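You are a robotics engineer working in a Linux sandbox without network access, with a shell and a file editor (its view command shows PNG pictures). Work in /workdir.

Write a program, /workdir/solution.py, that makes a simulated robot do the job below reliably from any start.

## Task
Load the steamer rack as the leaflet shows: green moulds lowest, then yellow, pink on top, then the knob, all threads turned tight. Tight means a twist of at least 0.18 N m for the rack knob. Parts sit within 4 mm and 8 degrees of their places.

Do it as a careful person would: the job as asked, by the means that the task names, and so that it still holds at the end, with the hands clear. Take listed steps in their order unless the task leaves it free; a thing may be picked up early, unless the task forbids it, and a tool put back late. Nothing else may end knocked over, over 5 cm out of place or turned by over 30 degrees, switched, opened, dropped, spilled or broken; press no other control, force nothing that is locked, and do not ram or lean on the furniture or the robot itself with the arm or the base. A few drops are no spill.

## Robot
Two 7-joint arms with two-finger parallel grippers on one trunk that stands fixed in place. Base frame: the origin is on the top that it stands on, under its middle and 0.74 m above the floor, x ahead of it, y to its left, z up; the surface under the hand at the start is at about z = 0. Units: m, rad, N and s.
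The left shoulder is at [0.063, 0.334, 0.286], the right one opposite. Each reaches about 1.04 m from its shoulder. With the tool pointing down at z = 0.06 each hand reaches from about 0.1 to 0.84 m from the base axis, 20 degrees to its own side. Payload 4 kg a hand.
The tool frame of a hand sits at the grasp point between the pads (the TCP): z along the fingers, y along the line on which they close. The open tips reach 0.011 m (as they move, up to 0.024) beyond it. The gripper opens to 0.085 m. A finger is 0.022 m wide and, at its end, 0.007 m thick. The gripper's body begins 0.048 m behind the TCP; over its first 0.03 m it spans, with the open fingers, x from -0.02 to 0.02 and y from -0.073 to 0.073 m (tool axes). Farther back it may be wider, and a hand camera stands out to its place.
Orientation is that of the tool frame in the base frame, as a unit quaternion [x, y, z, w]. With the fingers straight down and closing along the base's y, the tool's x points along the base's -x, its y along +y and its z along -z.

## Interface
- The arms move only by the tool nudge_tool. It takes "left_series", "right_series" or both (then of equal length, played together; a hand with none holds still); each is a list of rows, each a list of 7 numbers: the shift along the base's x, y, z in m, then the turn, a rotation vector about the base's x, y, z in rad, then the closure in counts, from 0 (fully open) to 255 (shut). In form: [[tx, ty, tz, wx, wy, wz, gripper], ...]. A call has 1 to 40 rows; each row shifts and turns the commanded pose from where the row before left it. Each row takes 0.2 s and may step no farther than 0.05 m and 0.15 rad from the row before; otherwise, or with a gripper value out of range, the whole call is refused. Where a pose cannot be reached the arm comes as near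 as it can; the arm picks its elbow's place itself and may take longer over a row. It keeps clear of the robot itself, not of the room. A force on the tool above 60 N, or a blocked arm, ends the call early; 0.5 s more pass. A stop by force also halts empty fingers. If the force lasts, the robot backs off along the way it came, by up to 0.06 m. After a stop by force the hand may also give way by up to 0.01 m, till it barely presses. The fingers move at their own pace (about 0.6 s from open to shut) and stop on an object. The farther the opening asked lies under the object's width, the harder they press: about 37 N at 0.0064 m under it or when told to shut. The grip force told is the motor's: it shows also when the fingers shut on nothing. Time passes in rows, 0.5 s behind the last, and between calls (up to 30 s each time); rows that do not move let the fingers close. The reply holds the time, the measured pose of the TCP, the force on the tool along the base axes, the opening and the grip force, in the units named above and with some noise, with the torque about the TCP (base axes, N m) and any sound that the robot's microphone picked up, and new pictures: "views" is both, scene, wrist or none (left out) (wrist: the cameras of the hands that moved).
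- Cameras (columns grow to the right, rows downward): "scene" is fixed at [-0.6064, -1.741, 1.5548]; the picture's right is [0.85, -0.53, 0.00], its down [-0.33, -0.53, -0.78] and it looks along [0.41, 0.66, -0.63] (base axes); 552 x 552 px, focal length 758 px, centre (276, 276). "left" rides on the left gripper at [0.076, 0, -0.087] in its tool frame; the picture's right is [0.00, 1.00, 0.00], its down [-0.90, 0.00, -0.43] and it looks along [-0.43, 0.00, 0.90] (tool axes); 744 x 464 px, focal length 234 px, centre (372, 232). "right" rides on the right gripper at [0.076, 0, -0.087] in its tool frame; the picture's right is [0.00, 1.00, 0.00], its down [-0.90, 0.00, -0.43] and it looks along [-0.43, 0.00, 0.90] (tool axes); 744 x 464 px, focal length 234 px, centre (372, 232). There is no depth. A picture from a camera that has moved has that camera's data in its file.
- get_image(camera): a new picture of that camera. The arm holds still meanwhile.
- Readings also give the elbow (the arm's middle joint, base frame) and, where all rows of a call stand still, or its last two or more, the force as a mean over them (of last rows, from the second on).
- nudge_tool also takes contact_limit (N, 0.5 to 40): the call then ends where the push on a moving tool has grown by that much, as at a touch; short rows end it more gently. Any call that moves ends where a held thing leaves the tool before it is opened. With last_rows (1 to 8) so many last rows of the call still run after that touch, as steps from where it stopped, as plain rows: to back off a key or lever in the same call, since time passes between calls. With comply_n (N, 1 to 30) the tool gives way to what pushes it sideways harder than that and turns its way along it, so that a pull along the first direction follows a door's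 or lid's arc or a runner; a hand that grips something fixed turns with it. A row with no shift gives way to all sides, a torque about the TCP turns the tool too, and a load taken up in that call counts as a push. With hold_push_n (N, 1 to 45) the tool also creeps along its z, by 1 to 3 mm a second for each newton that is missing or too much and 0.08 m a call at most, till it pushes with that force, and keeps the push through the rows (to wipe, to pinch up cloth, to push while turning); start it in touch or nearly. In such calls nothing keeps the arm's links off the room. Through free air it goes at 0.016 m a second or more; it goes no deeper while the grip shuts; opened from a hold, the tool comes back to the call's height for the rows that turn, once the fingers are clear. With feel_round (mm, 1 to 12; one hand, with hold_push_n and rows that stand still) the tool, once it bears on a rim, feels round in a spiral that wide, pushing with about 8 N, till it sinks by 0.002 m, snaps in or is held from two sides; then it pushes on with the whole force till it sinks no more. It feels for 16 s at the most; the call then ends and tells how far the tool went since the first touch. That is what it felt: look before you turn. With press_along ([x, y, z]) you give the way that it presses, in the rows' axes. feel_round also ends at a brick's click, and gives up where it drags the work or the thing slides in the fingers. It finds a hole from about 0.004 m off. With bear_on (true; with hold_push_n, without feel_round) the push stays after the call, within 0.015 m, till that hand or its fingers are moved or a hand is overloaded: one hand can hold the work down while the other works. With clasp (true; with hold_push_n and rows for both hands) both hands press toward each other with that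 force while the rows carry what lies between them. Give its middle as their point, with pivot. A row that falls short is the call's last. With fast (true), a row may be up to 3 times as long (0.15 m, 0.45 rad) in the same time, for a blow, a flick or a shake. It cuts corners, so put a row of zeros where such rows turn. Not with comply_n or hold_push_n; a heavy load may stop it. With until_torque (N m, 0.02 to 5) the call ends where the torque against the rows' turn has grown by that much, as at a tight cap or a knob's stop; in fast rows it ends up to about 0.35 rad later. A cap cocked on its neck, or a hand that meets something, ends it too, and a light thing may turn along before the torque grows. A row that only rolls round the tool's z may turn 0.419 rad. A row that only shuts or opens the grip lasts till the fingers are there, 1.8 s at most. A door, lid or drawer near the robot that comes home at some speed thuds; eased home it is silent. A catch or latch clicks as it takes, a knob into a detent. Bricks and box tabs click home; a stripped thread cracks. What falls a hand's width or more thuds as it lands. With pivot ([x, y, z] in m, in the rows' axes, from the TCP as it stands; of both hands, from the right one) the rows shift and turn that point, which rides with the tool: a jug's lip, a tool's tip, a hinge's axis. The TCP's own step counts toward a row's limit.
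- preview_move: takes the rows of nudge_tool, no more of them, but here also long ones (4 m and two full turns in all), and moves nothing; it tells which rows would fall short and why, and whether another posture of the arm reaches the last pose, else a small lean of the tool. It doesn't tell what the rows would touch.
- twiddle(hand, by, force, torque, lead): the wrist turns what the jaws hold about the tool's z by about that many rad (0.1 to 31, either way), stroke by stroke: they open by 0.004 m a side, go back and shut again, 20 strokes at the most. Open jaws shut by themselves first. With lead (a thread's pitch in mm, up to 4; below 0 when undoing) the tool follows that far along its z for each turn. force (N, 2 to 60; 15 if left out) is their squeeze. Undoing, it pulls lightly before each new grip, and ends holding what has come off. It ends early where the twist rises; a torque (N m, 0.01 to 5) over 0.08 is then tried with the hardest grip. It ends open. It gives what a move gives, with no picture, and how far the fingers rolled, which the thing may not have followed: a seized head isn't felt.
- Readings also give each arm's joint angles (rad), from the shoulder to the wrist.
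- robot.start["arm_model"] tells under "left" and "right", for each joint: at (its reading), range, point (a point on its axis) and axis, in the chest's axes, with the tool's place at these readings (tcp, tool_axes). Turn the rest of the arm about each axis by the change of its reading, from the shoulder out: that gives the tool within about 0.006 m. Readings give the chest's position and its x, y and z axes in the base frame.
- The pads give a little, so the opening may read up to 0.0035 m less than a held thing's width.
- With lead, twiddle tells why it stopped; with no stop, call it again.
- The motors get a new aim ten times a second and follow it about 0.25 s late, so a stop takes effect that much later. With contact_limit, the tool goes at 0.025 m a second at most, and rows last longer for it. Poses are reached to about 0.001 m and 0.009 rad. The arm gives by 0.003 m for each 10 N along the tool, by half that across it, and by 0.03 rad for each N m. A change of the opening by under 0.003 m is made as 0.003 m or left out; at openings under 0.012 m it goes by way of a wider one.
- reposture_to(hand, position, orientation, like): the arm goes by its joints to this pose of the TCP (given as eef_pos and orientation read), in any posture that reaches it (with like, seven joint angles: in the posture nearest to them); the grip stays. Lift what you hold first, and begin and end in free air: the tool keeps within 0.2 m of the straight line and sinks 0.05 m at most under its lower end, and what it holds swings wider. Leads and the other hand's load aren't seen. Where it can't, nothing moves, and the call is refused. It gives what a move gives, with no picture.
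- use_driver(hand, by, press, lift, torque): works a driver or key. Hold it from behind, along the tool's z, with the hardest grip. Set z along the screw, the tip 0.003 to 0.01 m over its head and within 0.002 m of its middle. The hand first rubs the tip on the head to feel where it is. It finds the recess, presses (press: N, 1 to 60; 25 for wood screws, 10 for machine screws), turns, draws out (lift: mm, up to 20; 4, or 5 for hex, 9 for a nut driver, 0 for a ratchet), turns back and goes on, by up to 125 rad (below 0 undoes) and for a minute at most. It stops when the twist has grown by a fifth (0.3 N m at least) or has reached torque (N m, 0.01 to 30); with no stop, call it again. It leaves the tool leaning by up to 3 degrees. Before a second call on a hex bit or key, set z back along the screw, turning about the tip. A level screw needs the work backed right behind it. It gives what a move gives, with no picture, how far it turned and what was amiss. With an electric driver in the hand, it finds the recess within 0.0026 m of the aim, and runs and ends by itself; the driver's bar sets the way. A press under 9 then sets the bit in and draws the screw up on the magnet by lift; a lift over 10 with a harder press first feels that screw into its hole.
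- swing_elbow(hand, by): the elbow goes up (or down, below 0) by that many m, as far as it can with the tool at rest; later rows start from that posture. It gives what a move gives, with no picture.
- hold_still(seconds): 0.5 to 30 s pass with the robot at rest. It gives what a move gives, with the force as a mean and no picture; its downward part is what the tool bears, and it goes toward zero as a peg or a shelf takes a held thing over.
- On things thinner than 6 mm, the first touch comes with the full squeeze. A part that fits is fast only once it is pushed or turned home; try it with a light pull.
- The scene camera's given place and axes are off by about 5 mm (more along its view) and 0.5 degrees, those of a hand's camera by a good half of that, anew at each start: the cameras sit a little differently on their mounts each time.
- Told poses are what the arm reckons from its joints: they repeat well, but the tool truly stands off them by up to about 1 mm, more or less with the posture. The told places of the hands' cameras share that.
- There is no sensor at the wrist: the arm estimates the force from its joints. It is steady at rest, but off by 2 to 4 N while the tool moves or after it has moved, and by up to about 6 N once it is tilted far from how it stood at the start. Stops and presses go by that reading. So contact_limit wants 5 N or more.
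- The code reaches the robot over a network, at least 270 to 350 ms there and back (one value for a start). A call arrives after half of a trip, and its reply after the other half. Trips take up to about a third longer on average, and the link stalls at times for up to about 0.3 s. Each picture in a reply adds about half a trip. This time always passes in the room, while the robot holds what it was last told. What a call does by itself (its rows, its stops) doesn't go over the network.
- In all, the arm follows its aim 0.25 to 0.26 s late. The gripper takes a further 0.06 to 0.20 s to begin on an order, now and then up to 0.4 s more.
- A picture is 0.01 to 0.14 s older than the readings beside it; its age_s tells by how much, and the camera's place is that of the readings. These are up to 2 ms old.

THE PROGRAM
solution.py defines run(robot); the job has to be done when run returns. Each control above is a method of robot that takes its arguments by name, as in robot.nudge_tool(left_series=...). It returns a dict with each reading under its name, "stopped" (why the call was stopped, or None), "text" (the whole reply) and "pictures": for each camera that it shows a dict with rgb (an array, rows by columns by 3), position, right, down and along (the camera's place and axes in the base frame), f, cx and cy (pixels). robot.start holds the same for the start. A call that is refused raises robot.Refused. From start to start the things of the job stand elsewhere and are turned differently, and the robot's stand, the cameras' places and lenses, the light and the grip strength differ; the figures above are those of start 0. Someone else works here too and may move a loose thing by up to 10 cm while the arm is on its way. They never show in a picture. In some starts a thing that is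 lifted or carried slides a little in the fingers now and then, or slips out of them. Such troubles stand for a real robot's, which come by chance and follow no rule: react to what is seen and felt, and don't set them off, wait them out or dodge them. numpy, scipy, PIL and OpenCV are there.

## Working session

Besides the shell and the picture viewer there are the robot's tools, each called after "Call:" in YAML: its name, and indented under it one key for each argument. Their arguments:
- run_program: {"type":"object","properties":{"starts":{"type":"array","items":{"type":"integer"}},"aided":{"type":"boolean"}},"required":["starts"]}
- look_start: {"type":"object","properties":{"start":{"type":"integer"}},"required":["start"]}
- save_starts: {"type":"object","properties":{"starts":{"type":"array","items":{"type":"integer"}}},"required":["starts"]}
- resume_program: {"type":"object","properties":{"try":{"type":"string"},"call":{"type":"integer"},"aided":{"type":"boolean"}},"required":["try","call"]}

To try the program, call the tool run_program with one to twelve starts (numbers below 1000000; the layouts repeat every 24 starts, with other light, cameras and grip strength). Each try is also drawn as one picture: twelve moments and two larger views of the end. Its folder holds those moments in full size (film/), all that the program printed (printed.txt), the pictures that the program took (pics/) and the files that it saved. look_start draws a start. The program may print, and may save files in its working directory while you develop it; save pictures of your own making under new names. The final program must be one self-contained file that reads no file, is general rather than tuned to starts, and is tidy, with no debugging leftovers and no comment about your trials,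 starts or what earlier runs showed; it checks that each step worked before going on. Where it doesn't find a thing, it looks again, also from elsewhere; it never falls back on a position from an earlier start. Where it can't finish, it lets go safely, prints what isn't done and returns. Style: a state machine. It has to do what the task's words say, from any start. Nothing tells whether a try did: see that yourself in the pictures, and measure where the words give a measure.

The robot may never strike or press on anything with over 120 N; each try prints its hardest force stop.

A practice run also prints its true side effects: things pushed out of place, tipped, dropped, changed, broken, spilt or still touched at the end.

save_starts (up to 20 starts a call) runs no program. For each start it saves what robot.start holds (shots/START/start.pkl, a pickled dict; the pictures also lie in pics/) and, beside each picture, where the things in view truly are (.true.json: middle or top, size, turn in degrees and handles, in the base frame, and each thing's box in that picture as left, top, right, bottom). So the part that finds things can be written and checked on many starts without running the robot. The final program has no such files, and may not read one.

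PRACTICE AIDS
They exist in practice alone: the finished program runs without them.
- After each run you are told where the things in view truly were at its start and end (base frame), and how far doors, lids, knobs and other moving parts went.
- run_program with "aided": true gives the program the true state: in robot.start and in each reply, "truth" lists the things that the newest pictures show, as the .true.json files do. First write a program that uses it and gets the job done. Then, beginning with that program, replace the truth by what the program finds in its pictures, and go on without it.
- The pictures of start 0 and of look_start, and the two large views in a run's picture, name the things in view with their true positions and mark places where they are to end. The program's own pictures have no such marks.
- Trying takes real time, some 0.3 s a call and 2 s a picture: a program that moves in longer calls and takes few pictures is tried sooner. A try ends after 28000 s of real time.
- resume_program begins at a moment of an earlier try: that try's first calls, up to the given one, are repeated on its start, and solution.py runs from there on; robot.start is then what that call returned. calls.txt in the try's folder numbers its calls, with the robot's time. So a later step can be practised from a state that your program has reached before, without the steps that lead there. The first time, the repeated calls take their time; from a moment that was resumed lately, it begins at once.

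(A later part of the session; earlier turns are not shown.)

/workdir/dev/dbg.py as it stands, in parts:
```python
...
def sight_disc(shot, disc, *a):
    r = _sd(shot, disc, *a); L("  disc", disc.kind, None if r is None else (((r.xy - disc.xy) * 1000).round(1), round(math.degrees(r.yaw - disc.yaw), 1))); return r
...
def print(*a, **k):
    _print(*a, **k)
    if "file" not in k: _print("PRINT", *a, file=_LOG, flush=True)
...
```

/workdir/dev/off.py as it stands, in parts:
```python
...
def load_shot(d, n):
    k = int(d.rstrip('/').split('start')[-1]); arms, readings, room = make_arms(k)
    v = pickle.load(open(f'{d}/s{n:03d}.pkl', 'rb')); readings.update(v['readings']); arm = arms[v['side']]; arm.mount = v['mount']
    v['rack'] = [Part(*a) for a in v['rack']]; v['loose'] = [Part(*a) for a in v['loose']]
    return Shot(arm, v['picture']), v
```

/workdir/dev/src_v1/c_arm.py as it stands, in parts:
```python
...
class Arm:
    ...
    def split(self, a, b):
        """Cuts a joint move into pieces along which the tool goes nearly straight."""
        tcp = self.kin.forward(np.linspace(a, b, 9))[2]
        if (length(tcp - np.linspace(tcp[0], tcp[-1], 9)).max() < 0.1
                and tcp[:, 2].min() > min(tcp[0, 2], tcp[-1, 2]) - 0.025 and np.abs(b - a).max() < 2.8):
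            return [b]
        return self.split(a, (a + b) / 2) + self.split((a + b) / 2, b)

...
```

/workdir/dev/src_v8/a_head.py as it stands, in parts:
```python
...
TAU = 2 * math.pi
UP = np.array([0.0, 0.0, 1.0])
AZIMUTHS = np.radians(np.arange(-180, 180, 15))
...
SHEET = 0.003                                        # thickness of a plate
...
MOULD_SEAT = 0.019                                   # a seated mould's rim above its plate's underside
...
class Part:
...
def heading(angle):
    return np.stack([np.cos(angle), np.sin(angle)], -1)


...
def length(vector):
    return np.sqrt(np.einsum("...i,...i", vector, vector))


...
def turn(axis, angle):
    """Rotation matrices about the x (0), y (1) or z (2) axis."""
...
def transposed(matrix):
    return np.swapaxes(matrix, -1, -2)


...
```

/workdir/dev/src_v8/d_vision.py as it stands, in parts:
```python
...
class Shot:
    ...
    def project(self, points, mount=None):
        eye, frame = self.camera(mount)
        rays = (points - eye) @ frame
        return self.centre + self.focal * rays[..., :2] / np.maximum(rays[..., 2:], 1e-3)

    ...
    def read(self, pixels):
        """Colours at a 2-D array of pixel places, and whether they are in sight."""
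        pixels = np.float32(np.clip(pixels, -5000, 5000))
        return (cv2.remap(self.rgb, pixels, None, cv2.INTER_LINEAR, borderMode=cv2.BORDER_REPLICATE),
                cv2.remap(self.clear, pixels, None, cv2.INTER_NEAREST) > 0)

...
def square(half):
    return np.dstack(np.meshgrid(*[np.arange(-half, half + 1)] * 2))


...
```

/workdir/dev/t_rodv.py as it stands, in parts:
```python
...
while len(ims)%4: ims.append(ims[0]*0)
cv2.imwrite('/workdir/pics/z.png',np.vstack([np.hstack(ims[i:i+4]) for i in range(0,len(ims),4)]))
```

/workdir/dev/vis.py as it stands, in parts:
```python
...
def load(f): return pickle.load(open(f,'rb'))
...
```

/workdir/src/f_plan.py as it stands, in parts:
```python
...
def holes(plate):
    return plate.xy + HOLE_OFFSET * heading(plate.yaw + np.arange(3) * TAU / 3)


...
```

```bash
cd /workdir; export OMP_NUM_THREADS=1; cat > dev/t_insp0.py <<'EOF'
exec(open('/workdir/dev/off.py').read())
out=[]
for d in sorted(glob.glob('/workdir/runs/041_start*')):
    for f in sorted(glob.glob(d+'/s[0-9]*.pkl')):
        v=pickle.load(open(f,'rb'))
        if v['state']!='inspect': continue
        n=int(f[-7:-4]); rack=[Part(*a) for a in v['rack']]
        plate=[p for p in rack if p.kind=='plate'][-1]; z=plate.base+.01
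        near=[t for t in v['truth'] if 'centre' in t and length(np.array(t['centre'][:2])-v['foot'])<.085 and -.014<t['centre'][2]-z<.012]
        pl=[t for t in near if t['name'].endswith('plate')]; ms=[t for t in near if t['name'].endswith('mould')]
        out.append((d,n,pl,ms))
        print(d[-3:],n,v['side'],len(rack),[t['tilt'] for t in pl],[(t['tilt'],round((t['centre'][2]-plate.base-.002)*1e3,1)) for t in ms])
pickle.dump(out,open('/workdir/dev/inspset.pkl','wb'))
print(out[0][3][0])
EOF
python3 dev/t_insp0.py
```

```text
212 19 right 4 [0] [(8, 3.0), (0, -0.0), (10, 3.0)]
212 20 right 4 [0] [(8, 3.0), (0, -0.0), (10, 3.0)]
212 26 right 4 [0] [(8, 3.0), (0, -0.0), (0, -0.0)]
212 27 right 4 [0] [(8, 3.0), (0, -0.0), (0, -0.0)]
212 33 right 4 [0] [(0, -0.0), (0, -0.0), (0, -0.0)]
212 34 right 4 [0] [(0, -0.0), (0, -0.0), (0, -0.0)]
212 50 right 9 [0] [(0, 0.0), (0, 0.0), (7, 3.0)]
212 51 right 9 [0] [(0, 0.0), (0, 0.0), (7, 3.0)]
212 58 right 9 [0] [(0, 0.0), (0, 0.0), (0, 0.0)]
212 59 right 9 [0] [(0, 0.0), (0, 0.0), (0, 0.0)]
213 22 right 4 [0] [(0, -0.0), (0, -0.0), (13, 5.0)]
213 23 right 4 [0] [(0, -0.0), (0, -0.0), (13, 5.0)]
213 29 right 4 [0] [(0, -0.0), (0, -0.0), (0, -0.0)]
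213 30 right 4 [0] [(0, -0.0), (0, -0.0), (0, -0.0)]
213 48 right 9 [0] [(0, 0.0), (0, 0.0), (9, 3.0)]
213 49 right 9 [0] [(0, 0.0), (0, 0.0), (9, 3.0)]
213 52 right 9 [0] [(0, 0.0), (0, 0.0), (9, 3.0)]
213 53 right 9 [0] [(0, 0.0), (0, 0.0), (9, 3.0)]
213 56 right 9 [0] [(0, 0.0), (0, 0.0), (9, 3.0)]
213 57 right 9 [0] [(0, 0.0), (0, 0.0), (9, 3.0)]
213 60 right 9 [0] [(0, 0.0), (0, 0.0), (9, 3.0)]
213 61 right 9 [0] [(0, 0.0), (0, 0.0), (9, 3.0)]
213 64 right 9 [0] [(0, 0.0), (0, 0.0), (9, 3.0)]
213 65 right 9 [0] [(0, 0.0), (0, 0.0), (9, 3.0)]
213 68 right 9 [0] [(0, 0.0), (0, 0.0), (9, 3.0)]
213 69 right 9 [0] [(0, 0.0), (0, 0.0), (9, 3.0)]
213 85 right 14 [0] [(0, 0.0), (0, 0.0), (18, 5.0)]
213 86 right 14 [0] [(0, 0.0), (0, 0.0), (18, 5.0)]
213 89 right 14 [0] [(0, 0.0), (0, 0.0), (18, 5.0)]
213 90 right 14 [0] [(0, 0.0), (0, 0.0), (18, 5.0)]
213 93 right 14 [0] [(0, 0.0), (0, 0.0), (18, 5.0)]
213 94 right 14 [0] [(0, 0.0), (0, 0.0), (18, 5.0)]
213 97 right 14 [0] [(0, 0.0), (0, 0.0), (18, 5.0)]
213 98 right 14 [0] [(0, 0.0), (0, 0.0), (18, 5.0)]
213 101 right 14 [0] [(0, 0.0), (0, 0.0), (18, 5.0)]
213 102 right 14 [0] [(0, 0.0), (0, 0.0), (18, 5.0)]
213 105 right 14 [0] [(0, 0.0), (0, 0.0), (18, 5.0)]
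213 106 right 14 [0] [(0, 0.0), (0, 0.0), (18, 5.0)]
214 19 right 4 [0] [(0, -0.0), (0, -0.0), (7, 3.0)]
214 20 right 4 [0] [(0, -0.0), (0, -0.0), (7, 3.0)]
214 26 right 4 [0] [(0, -0.0), (0, -0.0), (0, -0.0)]
214 27 right 4 [0] [(0, -0.0), (0, -0.0), (0, -0.0)]
214 45 right 9 [0] [(0, 0.0), (0, 0.0), (8, 3.0)]
214 46 right 9 [0] [(0, 0.0), (0, 0.0), (8, 3.0)]
214 52 right 9 [0] [(0, 0.0), (0, 0.0), (0, 0.0)]
214 53 right 9 [0] [(0, 0.0), (0, 0.0), (0, 0.0)]
214 69 right 14 [0] [(0, 0.0), (0, 0.0), (8, 3.0)]
214 70 right 14 [0] [(0, 0.0), (0, 0.0), (8, 3.0)]
214 73 right 14 [0] [(0, 0.0), (0, 0.0), (8, 3.0)]
214 74 right 14 [0] [(0, 0.0), (0, 0.0), (8, 3.0)]
214 77 right 14 [0] [(0, 0.0), (0, 0.0), (8, 3.0)]
214 78 right 14 [0] [(0, 0.0), (0, 0.0), (8, 3.0)]
214 81 right 14 [0] [(0, 0.0), (0, 0.0), (8, 3.0)]
214 82 right 14 [0] [(0, 0.0), (0, 0.0), (8, 3.0)]
214 85 right 14 [0] [(0, 0.0), (0, 0.0), (8, 3.0)]
214 86 right 14 [0] [(0, 0.0), (0, 0.0), (8, 3.0)]
214 89 right 14 [0] [(0, 0.0), (0, 0.0), (8, 3.0)]
214 90 right 14 [0] [(0, 0.0), (0, 0.0), (8, 3.0)]
215 19 right 4 [0] [(0, -0.0), (0, -0.0), (30, 9.0)]
215 20 right 4 [0] [(0, -0.0), (0, -0.0), (30, 9.0)]
215 26 right 4 [0] [(0, -0.0), (0, -0.0), (0, -0.0)]
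215 27 right 4 [0] [(0, -0.0), (0, -0.0), (0, -0.0)]
216 19 right 4 [0] [(0, -0.0), (0, -0.0), (30, 9.0)]
216 20 right 4 [0] [(0, -0.0), (0, -0.0), (30, 9.0)]
216 26 right 4 [0] [(0, -0.0), (0, -0.0), (0, -0.0)]
216 27 right 4 [0] [(0, -0.0), (0, -0.0), (0, -0.0)]
216 43 right 9 [0] [(0, 0.0), (0, 0.0), (37, 9.0)]
216 44 right 9 [0] [(0, 0.0), (0, 0.0), (37, 9.0)]
216 47 right 9 [0] [(0, 0.0), (0, 0.0), (37, 9.0)]
216 48 right 9 [0] [(0, 0.0), (0, 0.0), (37, 9.0)]
216 51 right 9 [0] [(0, 0.0), (0, 0.0), (37, 9.0)]
216 52 right 9 [0] [(0, 0.0), (0, 0.0), (37, 9.0)]
216 55 right 9 [0] [(0, 0.0), (0, 0.0), (37, 9.0)]
216 56 right 9 [0] [(0, 0.0), (0, 0.0), (37, 9.0)]
216 59 right 9 [0] [(0, 0.0), (0, 0.0), (37, 9.0)]
216 60 right 9 [0] [(0, 0.0), (0, 0.0), (37, 9.0)]
216 63 right 9 [0] [(0, 0.0), (0, 0.0), (37, 9.0)]
216 64 right 9 [0] [(0, 0.0), (0, 0.0), (37, 9.0)]
216 80 right 14 [0] [(15, 6.0), (0, 0.0), (0, 0.0)]
216 81 right 14 [0] [(15, 6.0), (0, 0.0), (0, 0.0)]
216 84 right 14 [0] [(15, 6.0), (0, 0.0), (0, 0.0)]
216 85 right 14 [0] [(15, 6.0), (0, 0.0), (0, 0.0)]
216 88 right 14 [0] [(15, 6.0), (0, 0.0), (0, 0.0)]
216 89 right 14 [0] [(15, 6.0), (0, 0.0), (0, 0.0)]
216 92 right 14 [0] [(15, 6.0), (0, 0.0), (0, 0.0)]
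216 93 right 14 [0] [(15, 6.0), (0, 0.0), (0, 0.0)]
216 96 right 14 [0] [(15, 6.0), (0, 0.0), (0, 0.0)]
216 97 right 14 [0] [(15, 6.0), (0, 0.0), (0, 0.0)]
216 100 right 14 [0] [(15, 6.0), (0, 0.0), (0, 0.0)]
216 101 right 14 [0] [(15, 6.0), (0, 0.0), (0, 0.0)]
217 19 right 4 [0] [(0, -0.0), (0, -0.0), (9, 3.0)]
217 20 right 4 [0] [(0, -0.0), (0, -0.0), (9, 3.0)]
217 26 right 4 [0] [(0, -0.0), (0, -0.0), (0, -0.0)]
217 27 right 4 [0] [(0, -0.0), (0, -0.0), (0, -0.0)]
217 44 right 9 [0] [(12, 4.0), (0, 0.0), (0, 0.0)]
217 45 right 9 [0] [(12, 4.0), (0, 0.0), (0, 0.0)]
217 52 right 9 [0] [(0, 0.0), (0, 0.0), (0, 0.0)]
217 53 right 9 [0] [(0, 0.0), (0, 0.0), (0, 0.0)]
217 70 right 14 [0] [(0, 0.0), (0, 0.0), (7, 3.0)]
217 71 right 14 [0] [(0, 0.0), (0, 0.0), (7, 3.0)]
217 74 right 14 [0] [(0, 0.0), (0, 0.0), (7, 3.0)]
217 75 right 14 [0] [(0, 0.0), (0, 0.0), (7, 3.0)]
217 78 right 14 [0] [(0, 0.0), (0, 0.0), (7, 3.0)]
217 79 right 14 [0] [(0, 0.0), (0, 0.0), (7, 3.0)]
217 82 right 14 [0] [(0, 0.0), (0, 0.0), (7, 3.0)]
217 83 right 14 [0] [(0, 0.0), (0, 0.0), (7, 3.0)]
217 86 right 14 [0] [(0, 0.0), (0, 0.0), (7, 3.0)]
217 87 right 14 [0] [(0, 0.0), (0, 0.0), (7, 3.0)]
217 90 right 14 [0] [(0, 0.0), (0, 0.0), (7, 3.0)]
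217 91 right 14 [0] [(0, 0.0), (0, 0.0), (7, 3.0)]
218 19 right 4 [0] [(0, -0.0), (0, -0.0), (9, 3.0)]
218 20 right 4 [0] [(0, -0.0), (0, -0.0), (9, 3.0)]
218 26 right 4 [0] [(0, -0.0), (0, -0.0), (0, -0.0)]
218 27 right 4 [0] [(0, -0.0), (0, -0.0), (0, -0.0)]
219 25 right 4 [0] [(0, -0.0), (0, -0.0), (9, 3.0)]
219 26 right 4 [0] [(0, -0.0), (0, -0.0), (9, 3.0)]
219 32 right 4 [0] [(0, -0.0), (0, -0.0), (0, -0.0)]
219 33 right 4 [0] [(0, -0.0), (0, -0.0), (0, -0.0)]
219 50 right 9 [0] [(0, 0.0), (0, 0.0), (7, 3.0)]
219 51 right 9 [0] [(0, 0.0), (0, 0.0), (7, 3.0)]
219 57 right 9 [0] [(0, 0.0), (0, 0.0), (0, 0.0)]
219 58 right 9 [0] [(0, 0.0), (0, 0.0), (0, 0.0)]
219 74 right 14 [0] [(0, 0.0), (0, 0.0), (9, 3.0)]
219 75 right 14 [0] [(0, 0.0), (0, 0.0), (9, 3.0)]
219 78 right 14 [0] [(0, 0.0), (0, 0.0), (9, 3.0)]
219 79 right 14 [0] [(0, 0.0), (0, 0.0), (9, 3.0)]
219 82 right 14 [0] [(0, 0.0), (0, 0.0), (9, 3.0)]
219 83 right 14 [0] [(0, 0.0), (0, 0.0), (9, 3.0)]
219 86 right 14 [0] [(0, 0.0), (0, 0.0), (9, 3.0)]
219 87 right 14 [0] [(0, 0.0), (0, 0.0), (9, 3.0)]
219 90 right 14 [0] [(0, 0.0), (0, 0.0), (9, 3.0)]
219 91 right 14 [0] [(0, 0.0), (0, 0.0), (9, 3.0)]
219 94 right 14 [0] [(0, 0.0), (0, 0.0), (9, 3.0)]
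219 95 right 14 [0] [(0, 0.0), (0, 0.0), (9, 3.0)]
220 19 right 4 [0] [(0, -0.0), (0, -0.0), (9, 3.0)]
220 20 right 4 [0] [(0, -0.0), (0, -0.0), (9, 3.0)]
220 26 right 4 [0] [(0, -0.0), (0, -0.0), (0, -0.0)]
220 27 right 4 [0] [(0, -0.0), (0, -0.0), (0, -0.0)]
220 44 right 9 [0] [(0, 0.0), (0, 0.0), (9, 4.0)]
220 45 right 9 [0] [(0, 0.0), (0, 0.0), (9, 4.0)]
220 48 right 9 [0] [(0, 0.0), (0, 0.0), (9, 4.0)]
220 49 right 9 [0] [(0, 0.0), (0, 0.0), (9, 4.0)]
220 52 right 9 [0] [(0, 0.0), (0, 0.0), (9, 4.0)]
220 53 right 9 [0] [(0, 0.0), (0, 0.0), (9, 4.0)]
220 59 right 9 [0] [(0, 0.0), (0, 0.0), (0, 0.0)]
220 60 right 9 [0] [(0, 0.0), (0, 0.0), (0, 0.0)]
220 76 right 14 [0] [(0, 0.0), (0, 0.0), (9, 3.0)]
220 77 right 14 [0] [(0, 0.0), (0, 0.0), (9, 3.0)]
220 80 right 14 [0] [(0, 0.0), (0, 0.0), (9, 3.0)]
220 81 right 14 [0] [(0, 0.0), (0, 0.0), (9, 3.0)]
220 84 right 14 [0] [(0, 0.0), (0, 0.0), (9, 3.0)]
220 85 right 14 [0] [(0, 0.0), (0, 0.0), (9, 3.0)]
220 88 right 14 [0] [(0, 0.0), (0, 0.0), (9, 3.0)]
220 89 right 14 [0] [(0, 0.0), (0, 0.0), (9, 3.0)]
220 92 right 14 [0] [(0, 0.0), (0, 0.0), (9, 3.0)]
220 93 right 14 [0] [(0, 0.0), (0, 0.0), (9, 3.0)]
220 96 right 14 [0] [(0, 0.0), (0, 0.0), (9, 3.0)]
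220 97 right 14 [0] [(0, 0.0), (0, 0.0), (9, 3.0)]
221 19 right 4 [0] [(0, -0.0), (0, -0.0), (13, 4.0)]
221 20 right 4 [0] [(0, -0.0), (0, -0.0), (13, 4.0)]
221 27 right 4 [0] [(0, -0.0), (0, -0.0), (0, -0.0)]
221 28 right 4 [0] [(0, -0.0), (0, -0.0), (0, -0.0)]
221 44 right 9 [0] [(0, 0.0), (8, 3.0), (12, 4.0)]
221 45 right 9 [0] [(0, 0.0), (8, 3.0), (12, 4.0)]
221 51 right 9 [0] [(0, 0.0), (8, 3.0), (0, 0.0)]
221 52 right 9 [0] [(0, 0.0), (8, 3.0), (0, 0.0)]
221 58 right 9 [0] [(0, 0.0), (0, 0.0), (0, 0.0)]
221 59 right 9 [0] [(0, 0.0), (0, 0.0), (0, 0.0)]
221 75 right 14 [0] [(0, 0.0), (0, 0.0), (9, 3.0)]
221 76 right 14 [0] [(0, 0.0), (0, 0.0), (9, 3.0)]
221 79 right 14 [0] [(0, 0.0), (0, 0.0), (9, 3.0)]
221 80 right 14 [0] [(0, 0.0), (0, 0.0), (9, 3.0)]
221 83 right 14 [0] [(0, 0.0), (0, 0.0), (9, 3.0)]
221 84 right 14 [0] [(0, 0.0), (0, 0.0), (9, 3.0)]
221 87 right 14 [0] [(0, 0.0), (0, 0.0), (9, 3.0)]
221 88 right 14 [0] [(0, 0.0), (0, 0.0), (9, 3.0)]
221 91 right 14 [0] [(0, 0.0), (0, 0.0), (9, 3.0)]
221 92 right 14 [0] [(0, 0.0), (0, 0.0), (9, 3.0)]
221 95 right 14 [0] [(0, 0.0), (0, 0.0), (9, 3.0)]
221 96 right 14 [0] [(0, 0.0), (0, 0.0), (9, 3.0)]
222 20 right 4 [0] [(0, -0.0), (0, -0.0), (8, 3.0)]
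222 21 right 4 [0] [(0, -0.0), (0, -0.0), (8, 3.0)]
222 29 right 4 [0] [(0, -0.0), (0, -0.0), (0, -0.0)]
222 30 right 4 [0] [(0, -0.0), (0, -0.0), (0, -0.0)]
222 54 left 9 [0] [(0, 0.0), (0, 0.0), (0, 0.0)]
222 55 left 9 [0] [(0, 0.0), (0, 0.0), (0, 0.0)]
222 71 right 14 [0] [(0, 0.0), (0, 0.0), (8, 3.0)]
222 72 right 14 [0] [(0, 0.0), (0, 0.0), (8, 3.0)]
222 75 right 14 [0] [(0, 0.0), (0, 0.0), (8, 3.0)]
222 76 right 14 [0] [(0, 0.0), (0, 0.0), (8, 3.0)]
222 79 right 14 [0] [(0, 0.0), (0, 0.0), (8, 3.0)]
222 80 right 14 [0] [(0, 0.0), (0, 0.0), (8, 3.0)]
222 83 right 14 [0] [(0, 0.0), (0, 0.0), (8, 3.0)]
222 84 right 14 [0] [(0, 0.0), (0, 0.0), (8, 3.0)]
222 87 right 14 [0] [(0, 0.0), (0, 0.0), (8, 3.0)]
222 88 right 14 [0] [(0, 0.0), (0, 0.0), (8, 3.0)]
222 91 right 14 [0] [(0, 0.0), (0, 0.0), (8, 3.0)]
222 92 right 14 [0] [(0, 0.0), (0, 0.0), (8, 3.0)]
223 19 right 4 [0] [(0, -0.0), (0, -0.0), (15, 4.0)]
223 20 right 4 [0] [(0, -0.0), (0, -0.0), (15, 4.0)]
223 27 right 4 [0] [(0, -0.0), (0, -0.0), (0, -0.0)]
223 28 right 4 [0] [(0, -0.0), (0, -0.0), (0, -0.0)]
223 45 right 9 [0] [(0, 0.0), (0, 0.0), (6, 2.0)]
223 46 right 9 [0] [(0, 0.0), (0, 0.0), (6, 2.0)]
223 53 right 9 [0] [(0, 0.0), (0, 0.0), (0, 0.0)]
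223 54 right 9 [0] [(0, 0.0), (0, 0.0), (0, 0.0)]
223 71 right 14 [0] [(0, 0.0), (0, 0.0), (30, 9.0)]
223 72 right 14 [0] [(0, 0.0), (0, 0.0), (30, 9.0)]
223 75 right 14 [0] [(0, 0.0), (0, 0.0), (30, 9.0)]
223 76 right 14 [0] [(0, 0.0), (0, 0.0), (30, 9.0)]
223 79 right 14 [0] [(0, 0.0), (0, 0.0), (30, 9.0)]
223 80 right 14 [0] [(0, 0.0), (0, 0.0), (30, 9.0)]
223 83 right 14 [0] [(0, 0.0), (0, 0.0), (30, 9.0)]
223 84 right 14 [0] [(0, 0.0), (0, 0.0), (30, 9.0)]
223 87 right 14 [0] [(0, 0.0), (0, 0.0), (30, 9.0)]
223 88 right 14 [0] [(0, 0.0), (0, 0.0), (30, 9.0)]
223 91 right 14 [0] [(0, 0.0), (0, 0.0), (30, 9.0)]
223 92 right 14 [0] [(0, 0.0), (0, 0.0), (30, 9.0)]
{'name': 'green cake mould', 'centre': [0.234, -0.028, 0.039], 'size': [0.052, 0.052, 0.034], 'yaw': -179.0, 'tilt': 8, 'foot_top_z': [0.017, 0.061]}
```

```bash
cd /workdir; export OMP_NUM_THREADS=1; cat > dev/t_insp1.py <<'EOF'
exec(open('/workdir/dev/off.py').read())
S=pickle.load(open('/workdir/dev/inspset.pkl','rb'))
want=[a.split('/') for a in sys.argv[1:]]
ims=[]
for d,n,pl,ms in S:
    if [d[-3:],str(n)] not in want: continue
    shot,v=load_shot(d,n)
    p=shot.project(np.array(pl[0]['centre'])); im=np.asarray(v['picture']['rgb'])[...,::-1]
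    c=cv2.getRectSubPix(im,(170,150),(float(p[0]),float(p[1]))); c=cv2.resize(c,None,fx=3,fy=3,interpolation=cv2.INTER_CUBIC)
    for m in ms:
        q=(shot.project(np.array(m['centre'])+(0,0,.017))-p+(85,75))*3
        cv2.putText(c,str(m['tilt']),(int(q[0]),int(q[1])),0,.5,(0,0,0))
    cv2.putText(c,f"{d[-3:]}/{n}",(3,14),0,.5,(255,255,0)); ims.append(c)
while len(ims)%3: ims.append(ims[0]*0)
cv2.imwrite('/workdir/pics/z.png',np.vstack([np.hstack(ims[i:i+3]) for i in range(0,len(ims),3)]))
EOF
rm -f pics/z.png; python3 dev/t_insp1.py 212/19 212/20 214/45 214/46 217/70 217/71
```

```text
(no output)
```

View /workdir/pics/z.png

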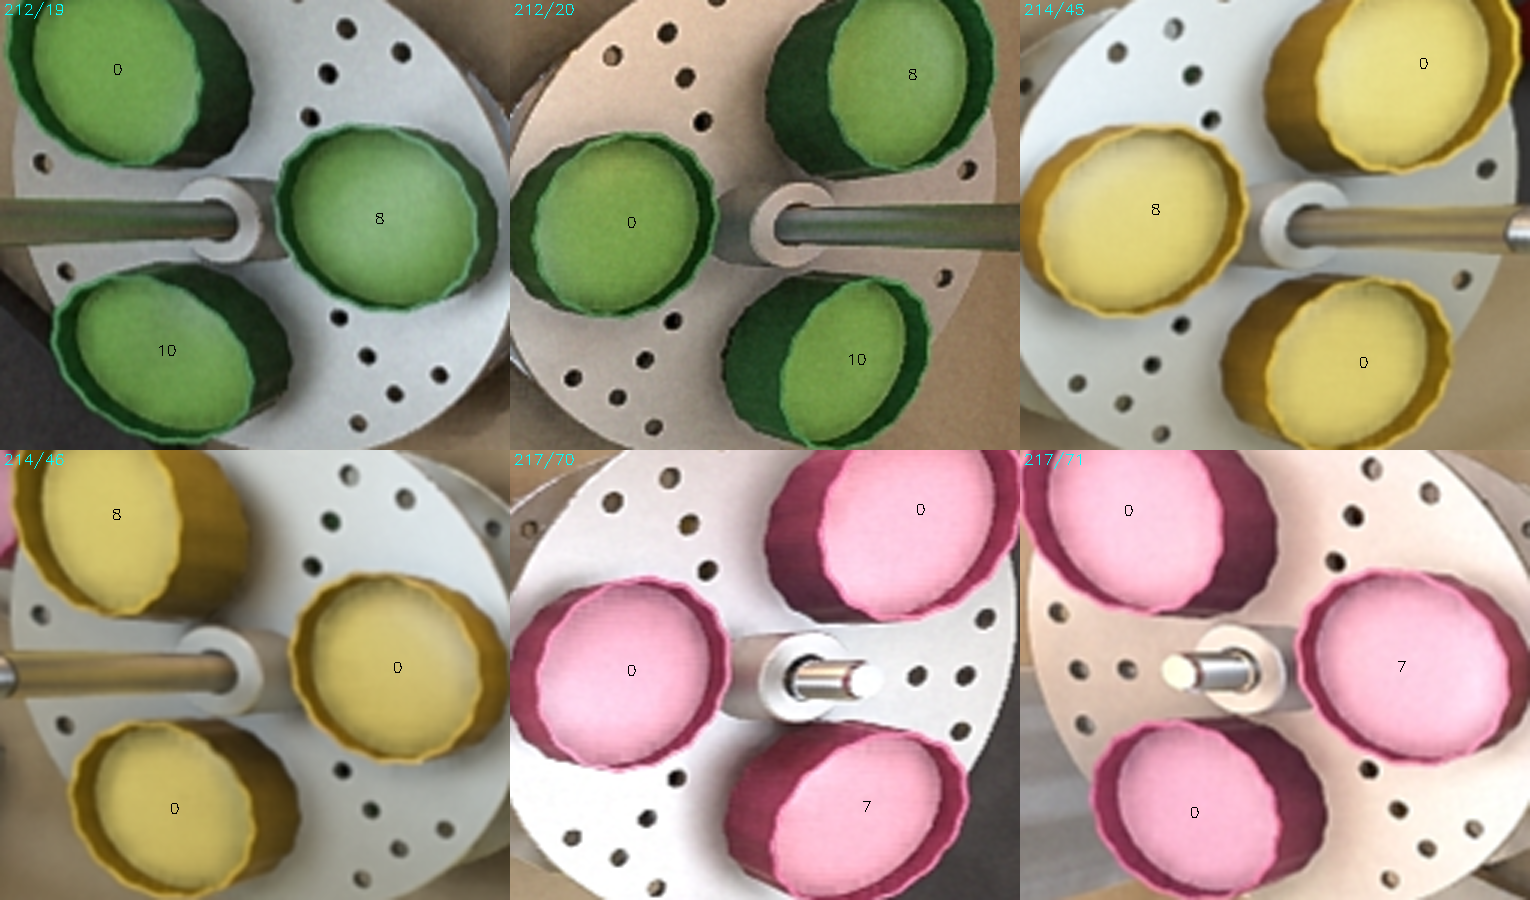

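```bash
cd /workdir; export OMP_NUM_THREADS=1; cat > dev/t_insp2.py <<'EOF'
exec(open('/workdir/dev/off.py').read())
S=pickle.load(open('/workdir/dev/inspset.pkl','rb'))
import argparse
DROP=float(os.environ.get('DROP',.002)); SH=int(os.environ.get('SH',3)); RR=float(os.environ.get('RR',.025)); SC=float(os.environ.get('SC',40))
LEANS=np.array([(0,0)]+list(product(np.radians([4,7,10,14,19,25,32]),AZIMUTHS)))
def lean_matches(shot, xy, floor):
    frames = turn(2, LEANS[:,1]) @ turn(1, LEANS[:,0])
    ring = np.c_[RR*heading(np.arange(36)*TAU/36), np.full(36, MOULD_SEAT-SHEET)]
    rim = ring @ transposed(frames) + (*xy, floor) + 0.023*np.sin(LEANS[:,0])[:,None,None]*UP
    shifts = np.c_[0.0005*square(SH).reshape(-1,2), np.zeros((2*SH+1)**2)]
    pts = (rim[:,None] + shifts[:,None]).reshape(-1,36,3)
    (a,sa),(b,sb) = (shot.read(shot.project(pts - d*UP)) for d in (0,DROP))
    sc = np.tanh((a-b).mean(-1)/SC)*(sa&sb)
    return sc.mean(1).reshape(len(LEANS),-1).max(1)
res=[]; seen=set()
for k in range(0,len(S),2):
    d,n,pl,ms=S[k]; key=(d,pl[0]['centre'][2],tuple(m['tilt'] for m in ms))
    if key in seen: continue
    seen.add(key)
    per=[]
    for d,n,pl,ms in S[k:k+2]:
        shot,v=load_shot(d,n); plate=[p for p in v['rack'] if p.kind=='plate'][-1]
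        p=sight_disc(shot,plate,[0,1,2],False)
        if p is None: print('no plate',d,n); continue
        H=holes(p); per.append([lean_matches(shot,min(H,key=lambda h:length(h-m['centre'][:2])),p.base+SHEET) for m in ms])
    per=np.array(per)
    for j,m in enumerate(ms):
        tot=per[:,j].mean(0); b=tot.argmax(); big=LEANS[:,0]>.1
        res.append((m['tilt'],d[-3:],n,math.degrees(LEANS[b,0]),tot[b],tot[0],tot[big].max()-tot[0],*(s[big].max()-s[0] for s in per[:,j])))
res.sort(key=lambda r:(r[0],r[6]))
up=[r for r in res if r[0]==0]
print(len(up),'upright: margin pct',np.percentile([r[6] for r in up],[0,50,90,100]),'score0',np.percentile([r[5] for r in up],[0,10,50,100]),'single',np.percentile([x for r in up for x in r[7:]],[0,50,90,100]))
co=[r for r in res if r[0]]
print(len(co),'cocked: margin pct',np.percentile([r[6] for r in co],[0,10,50,100]),'score0',np.percentile([r[5] for r in co],[0,50,90,100]),'single',np.percentile([x for r in co for x in r[7:]],[0,10,50,100]))
if os.environ.get('V'):
  for r in up[-6:]+co: print(r[:3],np.array(r[3:]).round(2))
EOF
V=1 python3 dev/t_insp2.py
```

```text
122 upright: margin pct [-0.434 -0.212 -0.131 -0.068] score0 [0.343 0.59  0.685 0.77 ] single [-0.447 -0.188 -0.074  0.018]
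34 cocked: margin pct [0.214 0.241 0.341 0.502] score0 [0.038 0.228 0.33  0.426] single [0.064 0.185 0.379 0.59 ]
(0, '221', 20) [ 0.    0.6   0.6  -0.1  -0.03 -0.17]
(0, '222', 30) [ 0.    0.55  0.55 -0.1  -0.12 -0.07]
(0, '217', 20) [ 0.    0.48  0.48 -0.09 -0.08 -0.05]
(0, '217', 27) [ 0.    0.49  0.49 -0.08 -0.08 -0.05]
(0, '222', 72) [ 0.    0.34  0.34 -0.08  0.   -0.1 ]
(0, '217', 71) [ 0.    0.38  0.38 -0.07 -0.13  0.02]
(6, '223', 46) [7.   0.65 0.27 0.38 0.59 0.17]
(7, '219', 51) [4.   0.58 0.32 0.24 0.06 0.45]
(7, '212', 51) [7.   0.72 0.43 0.29 0.22 0.36]
(7, '214', 20) [7.   0.49 0.19 0.3  0.29 0.39]
(7, '217', 71) [7.   0.58 0.24 0.33 0.3  0.41]
(8, '221', 52) [7.   0.55 0.34 0.21 0.24 0.29]
(8, '222', 72) [7.   0.5  0.26 0.24 0.27 0.2 ]
(8, '221', 45) [7.   0.65 0.36 0.29 0.35 0.25]
(8, '222', 21) [7.   0.46 0.16 0.3  0.24 0.36]
(8, '214', 46) [7.   0.62 0.28 0.35 0.4  0.32]
(8, '212', 20) [7.   0.65 0.29 0.36 0.5  0.3 ]
(8, '212', 27) [7.   0.66 0.28 0.37 0.52 0.32]
(8, '214', 70) [7.   0.57 0.16 0.41 0.38 0.5 ]
(9, '220', 45) [7.   0.59 0.33 0.26 0.41 0.22]
(9, '221', 76) [7.   0.55 0.27 0.27 0.16 0.39]
(9, '219', 26) [10.    0.59  0.3   0.29  0.17  0.53]
(9, '219', 75) [10.    0.49  0.18  0.32  0.27  0.47]
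(9, '220', 77) [7.   0.65 0.31 0.34 0.5  0.2 ]
(9, '217', 20) [10.    0.62  0.23  0.39  0.41  0.36]
(9, '218', 20) [10.    0.56  0.15  0.41  0.47  0.38]
(9, '220', 20) [10.    0.64  0.2   0.44  0.44  0.49]
(9, '213', 49) [10.    0.66  0.21  0.45  0.4   0.56]
(10, '212', 20) [10.    0.56  0.24  0.32  0.37  0.27]
(12, '217', 45) [10.    0.65  0.23  0.42  0.36  0.48]
(12, '221', 45) [10.    0.68  0.25  0.44  0.47  0.4 ]
(13, '213', 23) [14.    0.51  0.21  0.3   0.45  0.19]
(13, '221', 20) [14.    0.52  0.06  0.45  0.36  0.55]
(15, '223', 20) [14.    0.56  0.1   0.47  0.41  0.52]
(15, '216', 81) [14.    0.66  0.16  0.5   0.5   0.51]
(18, '213', 86) [14.    0.49  0.15  0.34  0.55  0.15]
(30, '215', 20) [25.    0.35  0.13  0.22  0.28  0.16]
(30, '216', 20) [25.    0.47  0.08  0.38  0.36  0.41]
(30, '223', 72) [25.    0.45  0.04  0.41  0.44  0.38]
(37, '216', 44) [32.    0.33  0.09  0.24  0.42  0.13]
```

```bash
cd /workdir; export OMP_NUM_THREADS=1; grep -n -B14 -m3 "  rod " runs/039*start2*/log.txt | head -60 | cut -c1-220; ls -d runs/03[79]* | head -30
```

```text
runs/039_start200/log.txt-43-  #23 t63.9 l 2 {} pos [0.3052 0.2043 0.061 ] F [-0.6, 1.9, 2.1] M [-0.21, -0.07, 0.51] open 0.0396 grip 0.0 q [-0.06  0.76 -0.19  1.98 -0.29  0.98  2.74] stop None 
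runs/039_start200/log.txt-44-  #24 t65.7 l 2 {'contact_limit': 8} pos [0.3054 0.2039 0.0357] F [-0.4, 2.0, 1.4] M [-0.04, 0.04, 0.55] open 0.0396 grip 0.0 q [-0.06  0.83 -0.2   1.98 -0.29  0.92  2.75] stop None 
runs/039_start200/log.txt-45-  #25 t67.2 l 1 {} pos [0.3053 0.204  0.0358] F [-0.4, 2.1, 1.7] M [-0.05, 0.05, 0.53] open 0.0237 grip 41.7 q [-0.06  0.83 -0.2   1.98 -0.29  0.92  2.75] stop None 
runs/039_start200/log.txt-46-== carry (rack 0)
runs/039_start200/log.txt-47-  #26 t68.7 l 3 {} pos [0.3054 0.2043 0.0457] F [-1.3, 1.5, -0.4] M [-0.16, 0.0, 0.56] open 0.0237 grip 41.6 q [-0.05  0.8  -0.18  1.98 -0.3   0.94  2.76] stop None 
runs/039_start200/log.txt-48-  #27 t70.2 l 3 {} pos [0.3054 0.2043 0.1022] F [-0.2, 3.5, 0.4] M [-0.36, 0.03, 0.61] open 0.0237 grip 41.8 q [-0.07  0.67 -0.2   1.96 -0.29  1.08  2.7 ] stop None 
runs/039_start200/log.txt-49-  #28 t74.1 l 15 {} pos [ 0.4116 -0.0021  0.2186] F [-1.1, 2.8, 1.8] M [-0.27, -0.23, 0.53] open 0.0237 grip 41.7 q [ 0.3   0.78 -0.26  1.24 -0.38  1.53  2.22] stop None 
runs/039_start200/log.txt-50-== align (rack 0)
runs/039_start200/log.txt-51-  #29 shot s008 left
runs/039_start200/log.txt-52-    truth near rack: [('stefo', [0.404, -0.005, 0.081], 57.0, 0), ('stepl', [0.404, -0.006, 0.197], -90.0, 0)]
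runs/039_start200/log.txt-53-  fit plate n1 -> [ 0.4042 -0.0054] base 0.1861 yaw -1.0 d [-0.5  0.4 -0.6] match [0.93]
runs/039_start200/log.txt-54-  fit plate n1 -> [ 0.4043 -0.0053] base 0.1866 yaw 0.5 d [0.1 0.1 0.5] match [0.93]
runs/039_start200/log.txt-55-  fit foot n1 -> [ 0.4045 -0.0046] base 0.0000 yaw -0.0 d [0.1 0.4 0. ] match [0.92]
runs/039_start200/log.txt-56-  disc foot (array([0.1, 0.4]), -0.0)
runs/039_start200/log.txt:57:  rod [ 0.404  -0.0047] [-0.5 -0.1]
--
runs/039_start200/log.txt-217-  #100 t242.9 l 25 {} pos [ 0.3966 -0.0094  0.2284] F [1.6, 0.0, 1.9] M [0.36, 0.5, 0.01] open 0.022 grip 41.5 q [ 0.95  0.55 -0.37  1.65  0.87  1.31 -2.2 ] stop None 
runs/039_start200/log.txt-218-== align (rack 4)
runs/039_start200/log.txt-219-  #101 shot s020 left
runs/039_start200/log.txt-220-    truth near rack: [('gremo', [0.382, 0.034, 0.036], 8.0, 0), ('gremo', [0.382, -0.046, 0.036], -16.0, 0), ('stepl', [0.404, -0.006, 0.044], -90.0, 0), ('racsp', [0.404, -0.005, 0.2], 85.0
runs/039_start200/log.txt-221-  fit spacer n1 -> [ 0.4039 -0.0041] base 0.1873 yaw -60.0 d [-0.8  0.4  0. ] match [0.78]
runs/039_start200/log.txt-222-  fit spacer n1 -> [ 0.4039 -0.004 ] base 0.1873 yaw -60.0 d [-3.3  0.4  0. ] match [0.8]
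runs/039_start200/log.txt-223-  fit spacer n1 -> [ 0.4039 -0.0041] base 0.1873 yaw -60.0 d [-2.  -1.8  0. ] match [0.81]
runs/039_start200/log.txt-224-  fit spacer n1 -> [ 0.4039 -0.004 ] base 0.1873 yaw -60.0 d [ 0.5 -1.8  0. ] match [0.81]
runs/039_start200/log.txt-225-  fit spacer n1 -> [ 0.4039 -0.0041] base 0.1873 yaw -60.0 d [1.7 0.3 0. ] match [0.78]
runs/039_start200/log.txt-226-  fit spacer n1 -> [ 0.4039 -0.0041] base 0.1873 yaw -60.0 d [0.5 2.5 0. ] match [0.75]
runs/039_start200/log.txt-227-  fit spacer n1 -> [ 0.4039 -0.0041] base 0.1873 yaw -60.0 d [-2.   2.5  0. ] match [0.73]
runs/039_start200/log.txt-228-  fit plate n1 -> [ 0.4037 -0.0051] base 0.0340 yaw -0.0 d [0.2 0.7 0. ] match [0.79]
runs/039_start200/log.txt-229-  fit plate n1 -> [ 0.4037 -0.0051] base 0.0340 yaw 0.4 d [-0. -0.  0.] match [0.89]
runs/039_start200/log.txt-230-  disc plate (array([0.2, 0.7]), 0.4)
runs/039_start200/log.txt:231:  rod [ 0.4037 -0.0047] [-0.3 -0. ]
--
runs/039_start200/log.txt-265-  #119 t284.7 l 2 {'contact_limit': 8} pos [0.4431 0.2923 0.0351] F [-1.6, 3.1, 3.7] M [-0.2, -0.22, 0.75] open 0.0376 grip 0.0 q [-0.45  1.1  -0.65  1.44  0.23  1.32  2.42] stop None 
runs/039_start200/log.txt-266-  #120 t286.2 l 1 {} pos [0.4432 0.2923 0.0355] F [-1.4, 3.0, 4.1] M [-0.21, -0.25, 0.75] open 0.0237 grip 42.0 q [-0.45  1.1  -0.65  1.45  0.23  1.32  2.42] stop None 
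runs/039_start200/log.txt-267-== carry (rack 5)
runs/039_start200/log.txt-268-  #121 t287.6 l 3 {} pos [0.4435 0.2925 0.0448] F [-1.4, 3.2, 2.0] M [-0.14, -0.1, 0.61] open 0.0237 grip 41.9 q [-0.46  1.09 -0.66  1.44  0.23  1.34  2.42] stop None 
runs/039_start200/log.txt-269-  #122 t289.1 l 3 {} pos [0.4433 0.292  0.1019] F [-1.2, 3.8, 1.7] M [-0.08, -0.2, 0.51] open 0.0237 grip 41.9 q [-0.47  1.   -0.7   1.43  0.19  1.43  2.41] stop None 
runs/039_start200/log.txt-270-  #123 t293.6 l 18 {} pos [ 0.411  -0.0012  0.2189] F [-1.0, 2.0, 0.9] M [-0.23, -0.06, 0.54] open 0.0237 grip 42.0 q [ 0.06  0.89 -0.8   1.23 -0.02  1.47  1.94] stop None 
runs/039_start200/log.txt-271-== align (rack 5)
runs/039_start200/log.txt-272-  #124 shot s023 left
runs/039_start200/log.txt-273-    truth near rack: [('gremo', [0.382, -0.046, 0.036], -16.0, 0), ('stepl', [0.404, -0.006, 0.044], -90.0, 0), ('racsp', [0.404, -0.006, 0.067], 86.0, 0), ('stepl', [0.404, -0.005, 0.197], 
runs/039_start200/log.txt-274-  fit plate n1 -> [ 0.4038 -0.0045] base 0.1869 yaw 0.8 d [-0.   0.6 -0.1] match [0.9]
runs/039_start200/log.txt-275-  fit plate n1 -> [ 0.4037 -0.0046] base 0.1871 yaw 0.4 d [-0.2 -0.1  0.2] match [0.88]
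runs/039_start200/log.txt-276-  fit plate n1 -> [ 0.4045 -0.0051] base 0.0340 yaw -10.5 d [0.8 0.1 0. ] match [0.73]
runs/039_start200/log.txt-277-  fit plate n1 -> [ 0.4046 -0.0053] base 0.0340 yaw -0.0 d [ 0.1 -0.2  0. ] match [0.84]
runs/039_start200/log.txt-278-  disc plate (array([ 1. , -0.2]), -0.4)
runs/039_start200/log.txt:279:  rod [ 0.4042 -0.0045] [0.5 0.2]
--
runs/039_start201/log.txt-53-  #33 t109.9 l 2 {} pos [ 0.2873 -0.0073  0.0609] F [2.2, -1.0, 2.4] M [-0.37, 0.21, 0.33] open 0.0398 grip 0.1 q [ 1.47  1.04  0.6   1.38 -0.16  1.42 -2.48] stop None 
runs/039_start201/log.txt-54-  #34 t111.8 l 2 {'contact_limit': 8} pos [ 0.2871 -0.0077  0.0357] F [1.2, 0.0, 1.9] M [-0.26, 0.01, 0.19] open 0.0398 grip 0.0 q [ 1.47  1.08  0.58  1.38 -0.18  1.38 -2.49] stop None 
runs/039_start201/log.txt-55-  #35 t113.1 l 1 {} pos [ 0.2872 -0.0076  0.0361] F [1.2, 0.1, 1.9] M [-0.28, -0.04, 0.17] open 0.0238 grip 30.2 q [ 1.47  1.08  0.58  1.38 -0.18  1.38 -2.49] stop None 
runs/039_start201/log.txt-56-== carry (rack 0)
runs/039_start201/log.txt-57-  #36 t114.6 l 3 {} pos [ 0.2865 -0.0081  0.0459] F [0.4, -0.7, 0.7] M [-0.32, -0.03, 0.06] open 0.0238 grip 29.7 q [ 1.47  1.06  0.59  1.38 -0.17  1.4  -2.49] stop None 
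runs/039_start201/log.txt-58-  #37 t116.1 l 3 {} pos [ 0.287  -0.0087  0.1025] F [2.0, -0.6, 0.3] M [-0.19, 0.2, 0.16] open 0.0238 grip 29.7 q [ 1.48  0.97  0.61  1.36 -0.13  1.49 -2.47] stop None 
runs/039_start201/log.txt-59-  #38 t122.2 l 26 {} pos [ 0.3699 -0.2135  0.2193] F [1.8, 0.6, -0.8] M [-0.12, 0.12, -0.12] open 0.0238 grip 29.5 q [ 1.35  0.51  0.2   1.72  0.62  0.4  -1.06] stop None 
runs/039_start201/log.txt-60-== align (rack 0)
runs/039_start201/log.txt-61-  #39 shot s008 left
runs/039_start201/log.txt-62-    truth near rack: [('stefo', [0.377, -0.216, 0.081], 87.0, 0), ('stepl', [0.377, -0.219, 0.198], 150.0, 0)]
runs/039_start201/log.txt-63-  fit plate n1 -> [ 0.3762 -0.22  ] base 0.1872 yaw -120.8 d [ 0.3 -1.  -0.1] match [0.93]
runs/039_start201/log.txt-64-  fit plate n1 -> [ 0.3762 -0.2199] base 0.1875 yaw -120.1 d [0.  0.1 0.4] match [0.86]
runs/037_start70
runs/037_start72
runs/037_start73
runs/037_start74
runs/037_start76
runs/037_start79
runs/037_start82
runs/037_start84
runs/037_start86
runs/037_start89
runs/037_start92
runs/037_start95
runs/039_start200
runs/039_start201
runs/039_start202
runs/039_start203
runs/039_start204
runs/039_start205
runs/039_start206
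runs/039_start207
runs/039_start208
runs/039_start209
runs/039_start210
runs/039_start211
```

```bash
cd /workdir; export OMP_NUM_THREADS=1; cat > dev/t_rodstat.py <<'EOF'
import re,glob,sys,numpy as np
np.set_printoptions(precision=2,suppress=True,linewidth=200)
num=r'[-+]?\d*\.?\d+(?:e[-+]?\d+)?'
rows=[]
for d in sorted(sum((glob.glob(f'/workdir/runs/{r}_start*') for r in sys.argv[1:]),[])):
    L=open(d+'/log.txt').read().split('\n'); rack=None; k=0
    for i,l in enumerate(L):
        if l.startswith('== '):
            if l.startswith('== align'):
                r=int(re.findall(r'\d+',l)[0]); k=k+1 if prev=='align' else 0; rack=r; start=i
            prev=l.split()[1]
        if l.startswith('  rod '):
            rod=np.array([float(x) for x in re.findall(num,l)[:2]])
            fits=[x for x in L[start:i] if x.startswith('  fit')]
            def xy(x): return np.array([float(v) for v in re.findall(num,x.split('->')[1])[:2]])
            disc=xy(fits[-1]); held=xy(fits[0]); m=float(re.findall(num,fits[-1])[-1])
            sh=[x for x in L[start:i] if 'shot' in x][0].split()
            rows.append((d[-12:],sh[2],rack,k,np.hypot(*(rod-disc))*1e3,np.hypot(*(held-disc))*1e3,np.hypot(*(held-rod))*1e3,m))
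for kind,rs in (('plate0',[0]),('plate',[5,10]),('spacer',[4,9]),('knob',[14])):
    R=[r for r in rows if r[2] in rs]
    print(kind,len(R),'rod-disc',np.percentile([r[4] for r in R],[50,90,97,100]),'held-disc first',np.percentile([r[5] for r in R if r[3]==0],[50,90,97,100]),'again',sum(r[3]>0 for r in R))
for r in sorted(rows,key=lambda r:-r[4])[:25]: print(r[:4],np.array(r[4:]))
EOF
python3 dev/t_rodstat.py 037 039 040 041
```

```text
plate0 53 rod-disc [0.67 1.55 1.96 2.06] held-disc first [1.46 3.19 3.76 6.  ] again 5
plate 84 rod-disc [0.93 4.82 9.18 9.37] held-disc first [ 1.9   4.82 11.29 12.43] again 7
spacer 80 rod-disc [0.8  1.61 2.64 2.84] held-disc first [1.8  3.1  3.94 6.93] again 8
knob 32 rod-disc [0.52 0.73 0.8  1.1 ] held-disc first [76.83 78.56 78.88 79.43] again 0
('041_start212', 's087', 10, 0) [ 9.37 11.19  2.47  0.72]
('041_start212', 's083', 10, 1) [9.26 9.57 1.84 0.5 ]
('041_start212', 's082', 10, 0) [ 9.18 12.43  3.24  0.54]
('041_start212', 's078', 10, 1) [9.18 8.72 1.9  0.72]
('041_start212', 's072', 10, 0) [ 9.12 11.92  2.93  0.68]
('041_start212', 's077', 10, 0) [ 8.96 11.34  3.91  0.79]
('041_start212', 's091', 10, 0) [ 8.88 10.06  2.3   0.71]
('041_start212', 's068', 10, 0) [7.78 5.5  3.24 0.62]
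('041_start212', 's064', 10, 0) [5.37 7.2  2.79 0.46]
('041_start213', 's074', 10, 0) [3.51 5.73 2.91 0.69]
('039_start203', 's027', 4, 0) [2.84 4.07 1.5  0.9 ]
('041_start223', 's030', 4, 0) [2.69 2.48 0.72 0.78]
('/037_start89', 's039', 9, 0) [2.67 3.41 0.89 0.82]
('041_start213', 's071', 9, 0) [2.58 3.11 1.17 0.74]
('/037_start95', 's020', 4, 0) [2.55 2.4  0.4  0.85]
('039_start204', 's025', 5, 0) [2.5  0.5  2.55 0.66]
('041_start219', 's035', 4, 0) [2.3  1.08 3.34 0.82]
('/037_start70', 's020', 4, 0) [2.12 1.63 1.2  0.8 ]
('039_start204', 's029', 5, 0) [2.1  2.69 0.73 0.62]
('/037_start70', 's008', 0, 0) [2.06 3.4  1.51 0.58]
('041_start213', 's008', 0, 0) [2.02 6.   4.08 0.83]
('041_start216', 's008', 0, 0) [1.91 1.78 0.2  0.42]
('041_start220', 's008', 0, 0) [1.87 3.47 1.61 0.71]
('/037_start70', 's039', 10, 0) [1.81 3.91 4.61 0.64]
('040_start201', 's008', 0, 0) [1.75 3.09 2.12 0.73]
```

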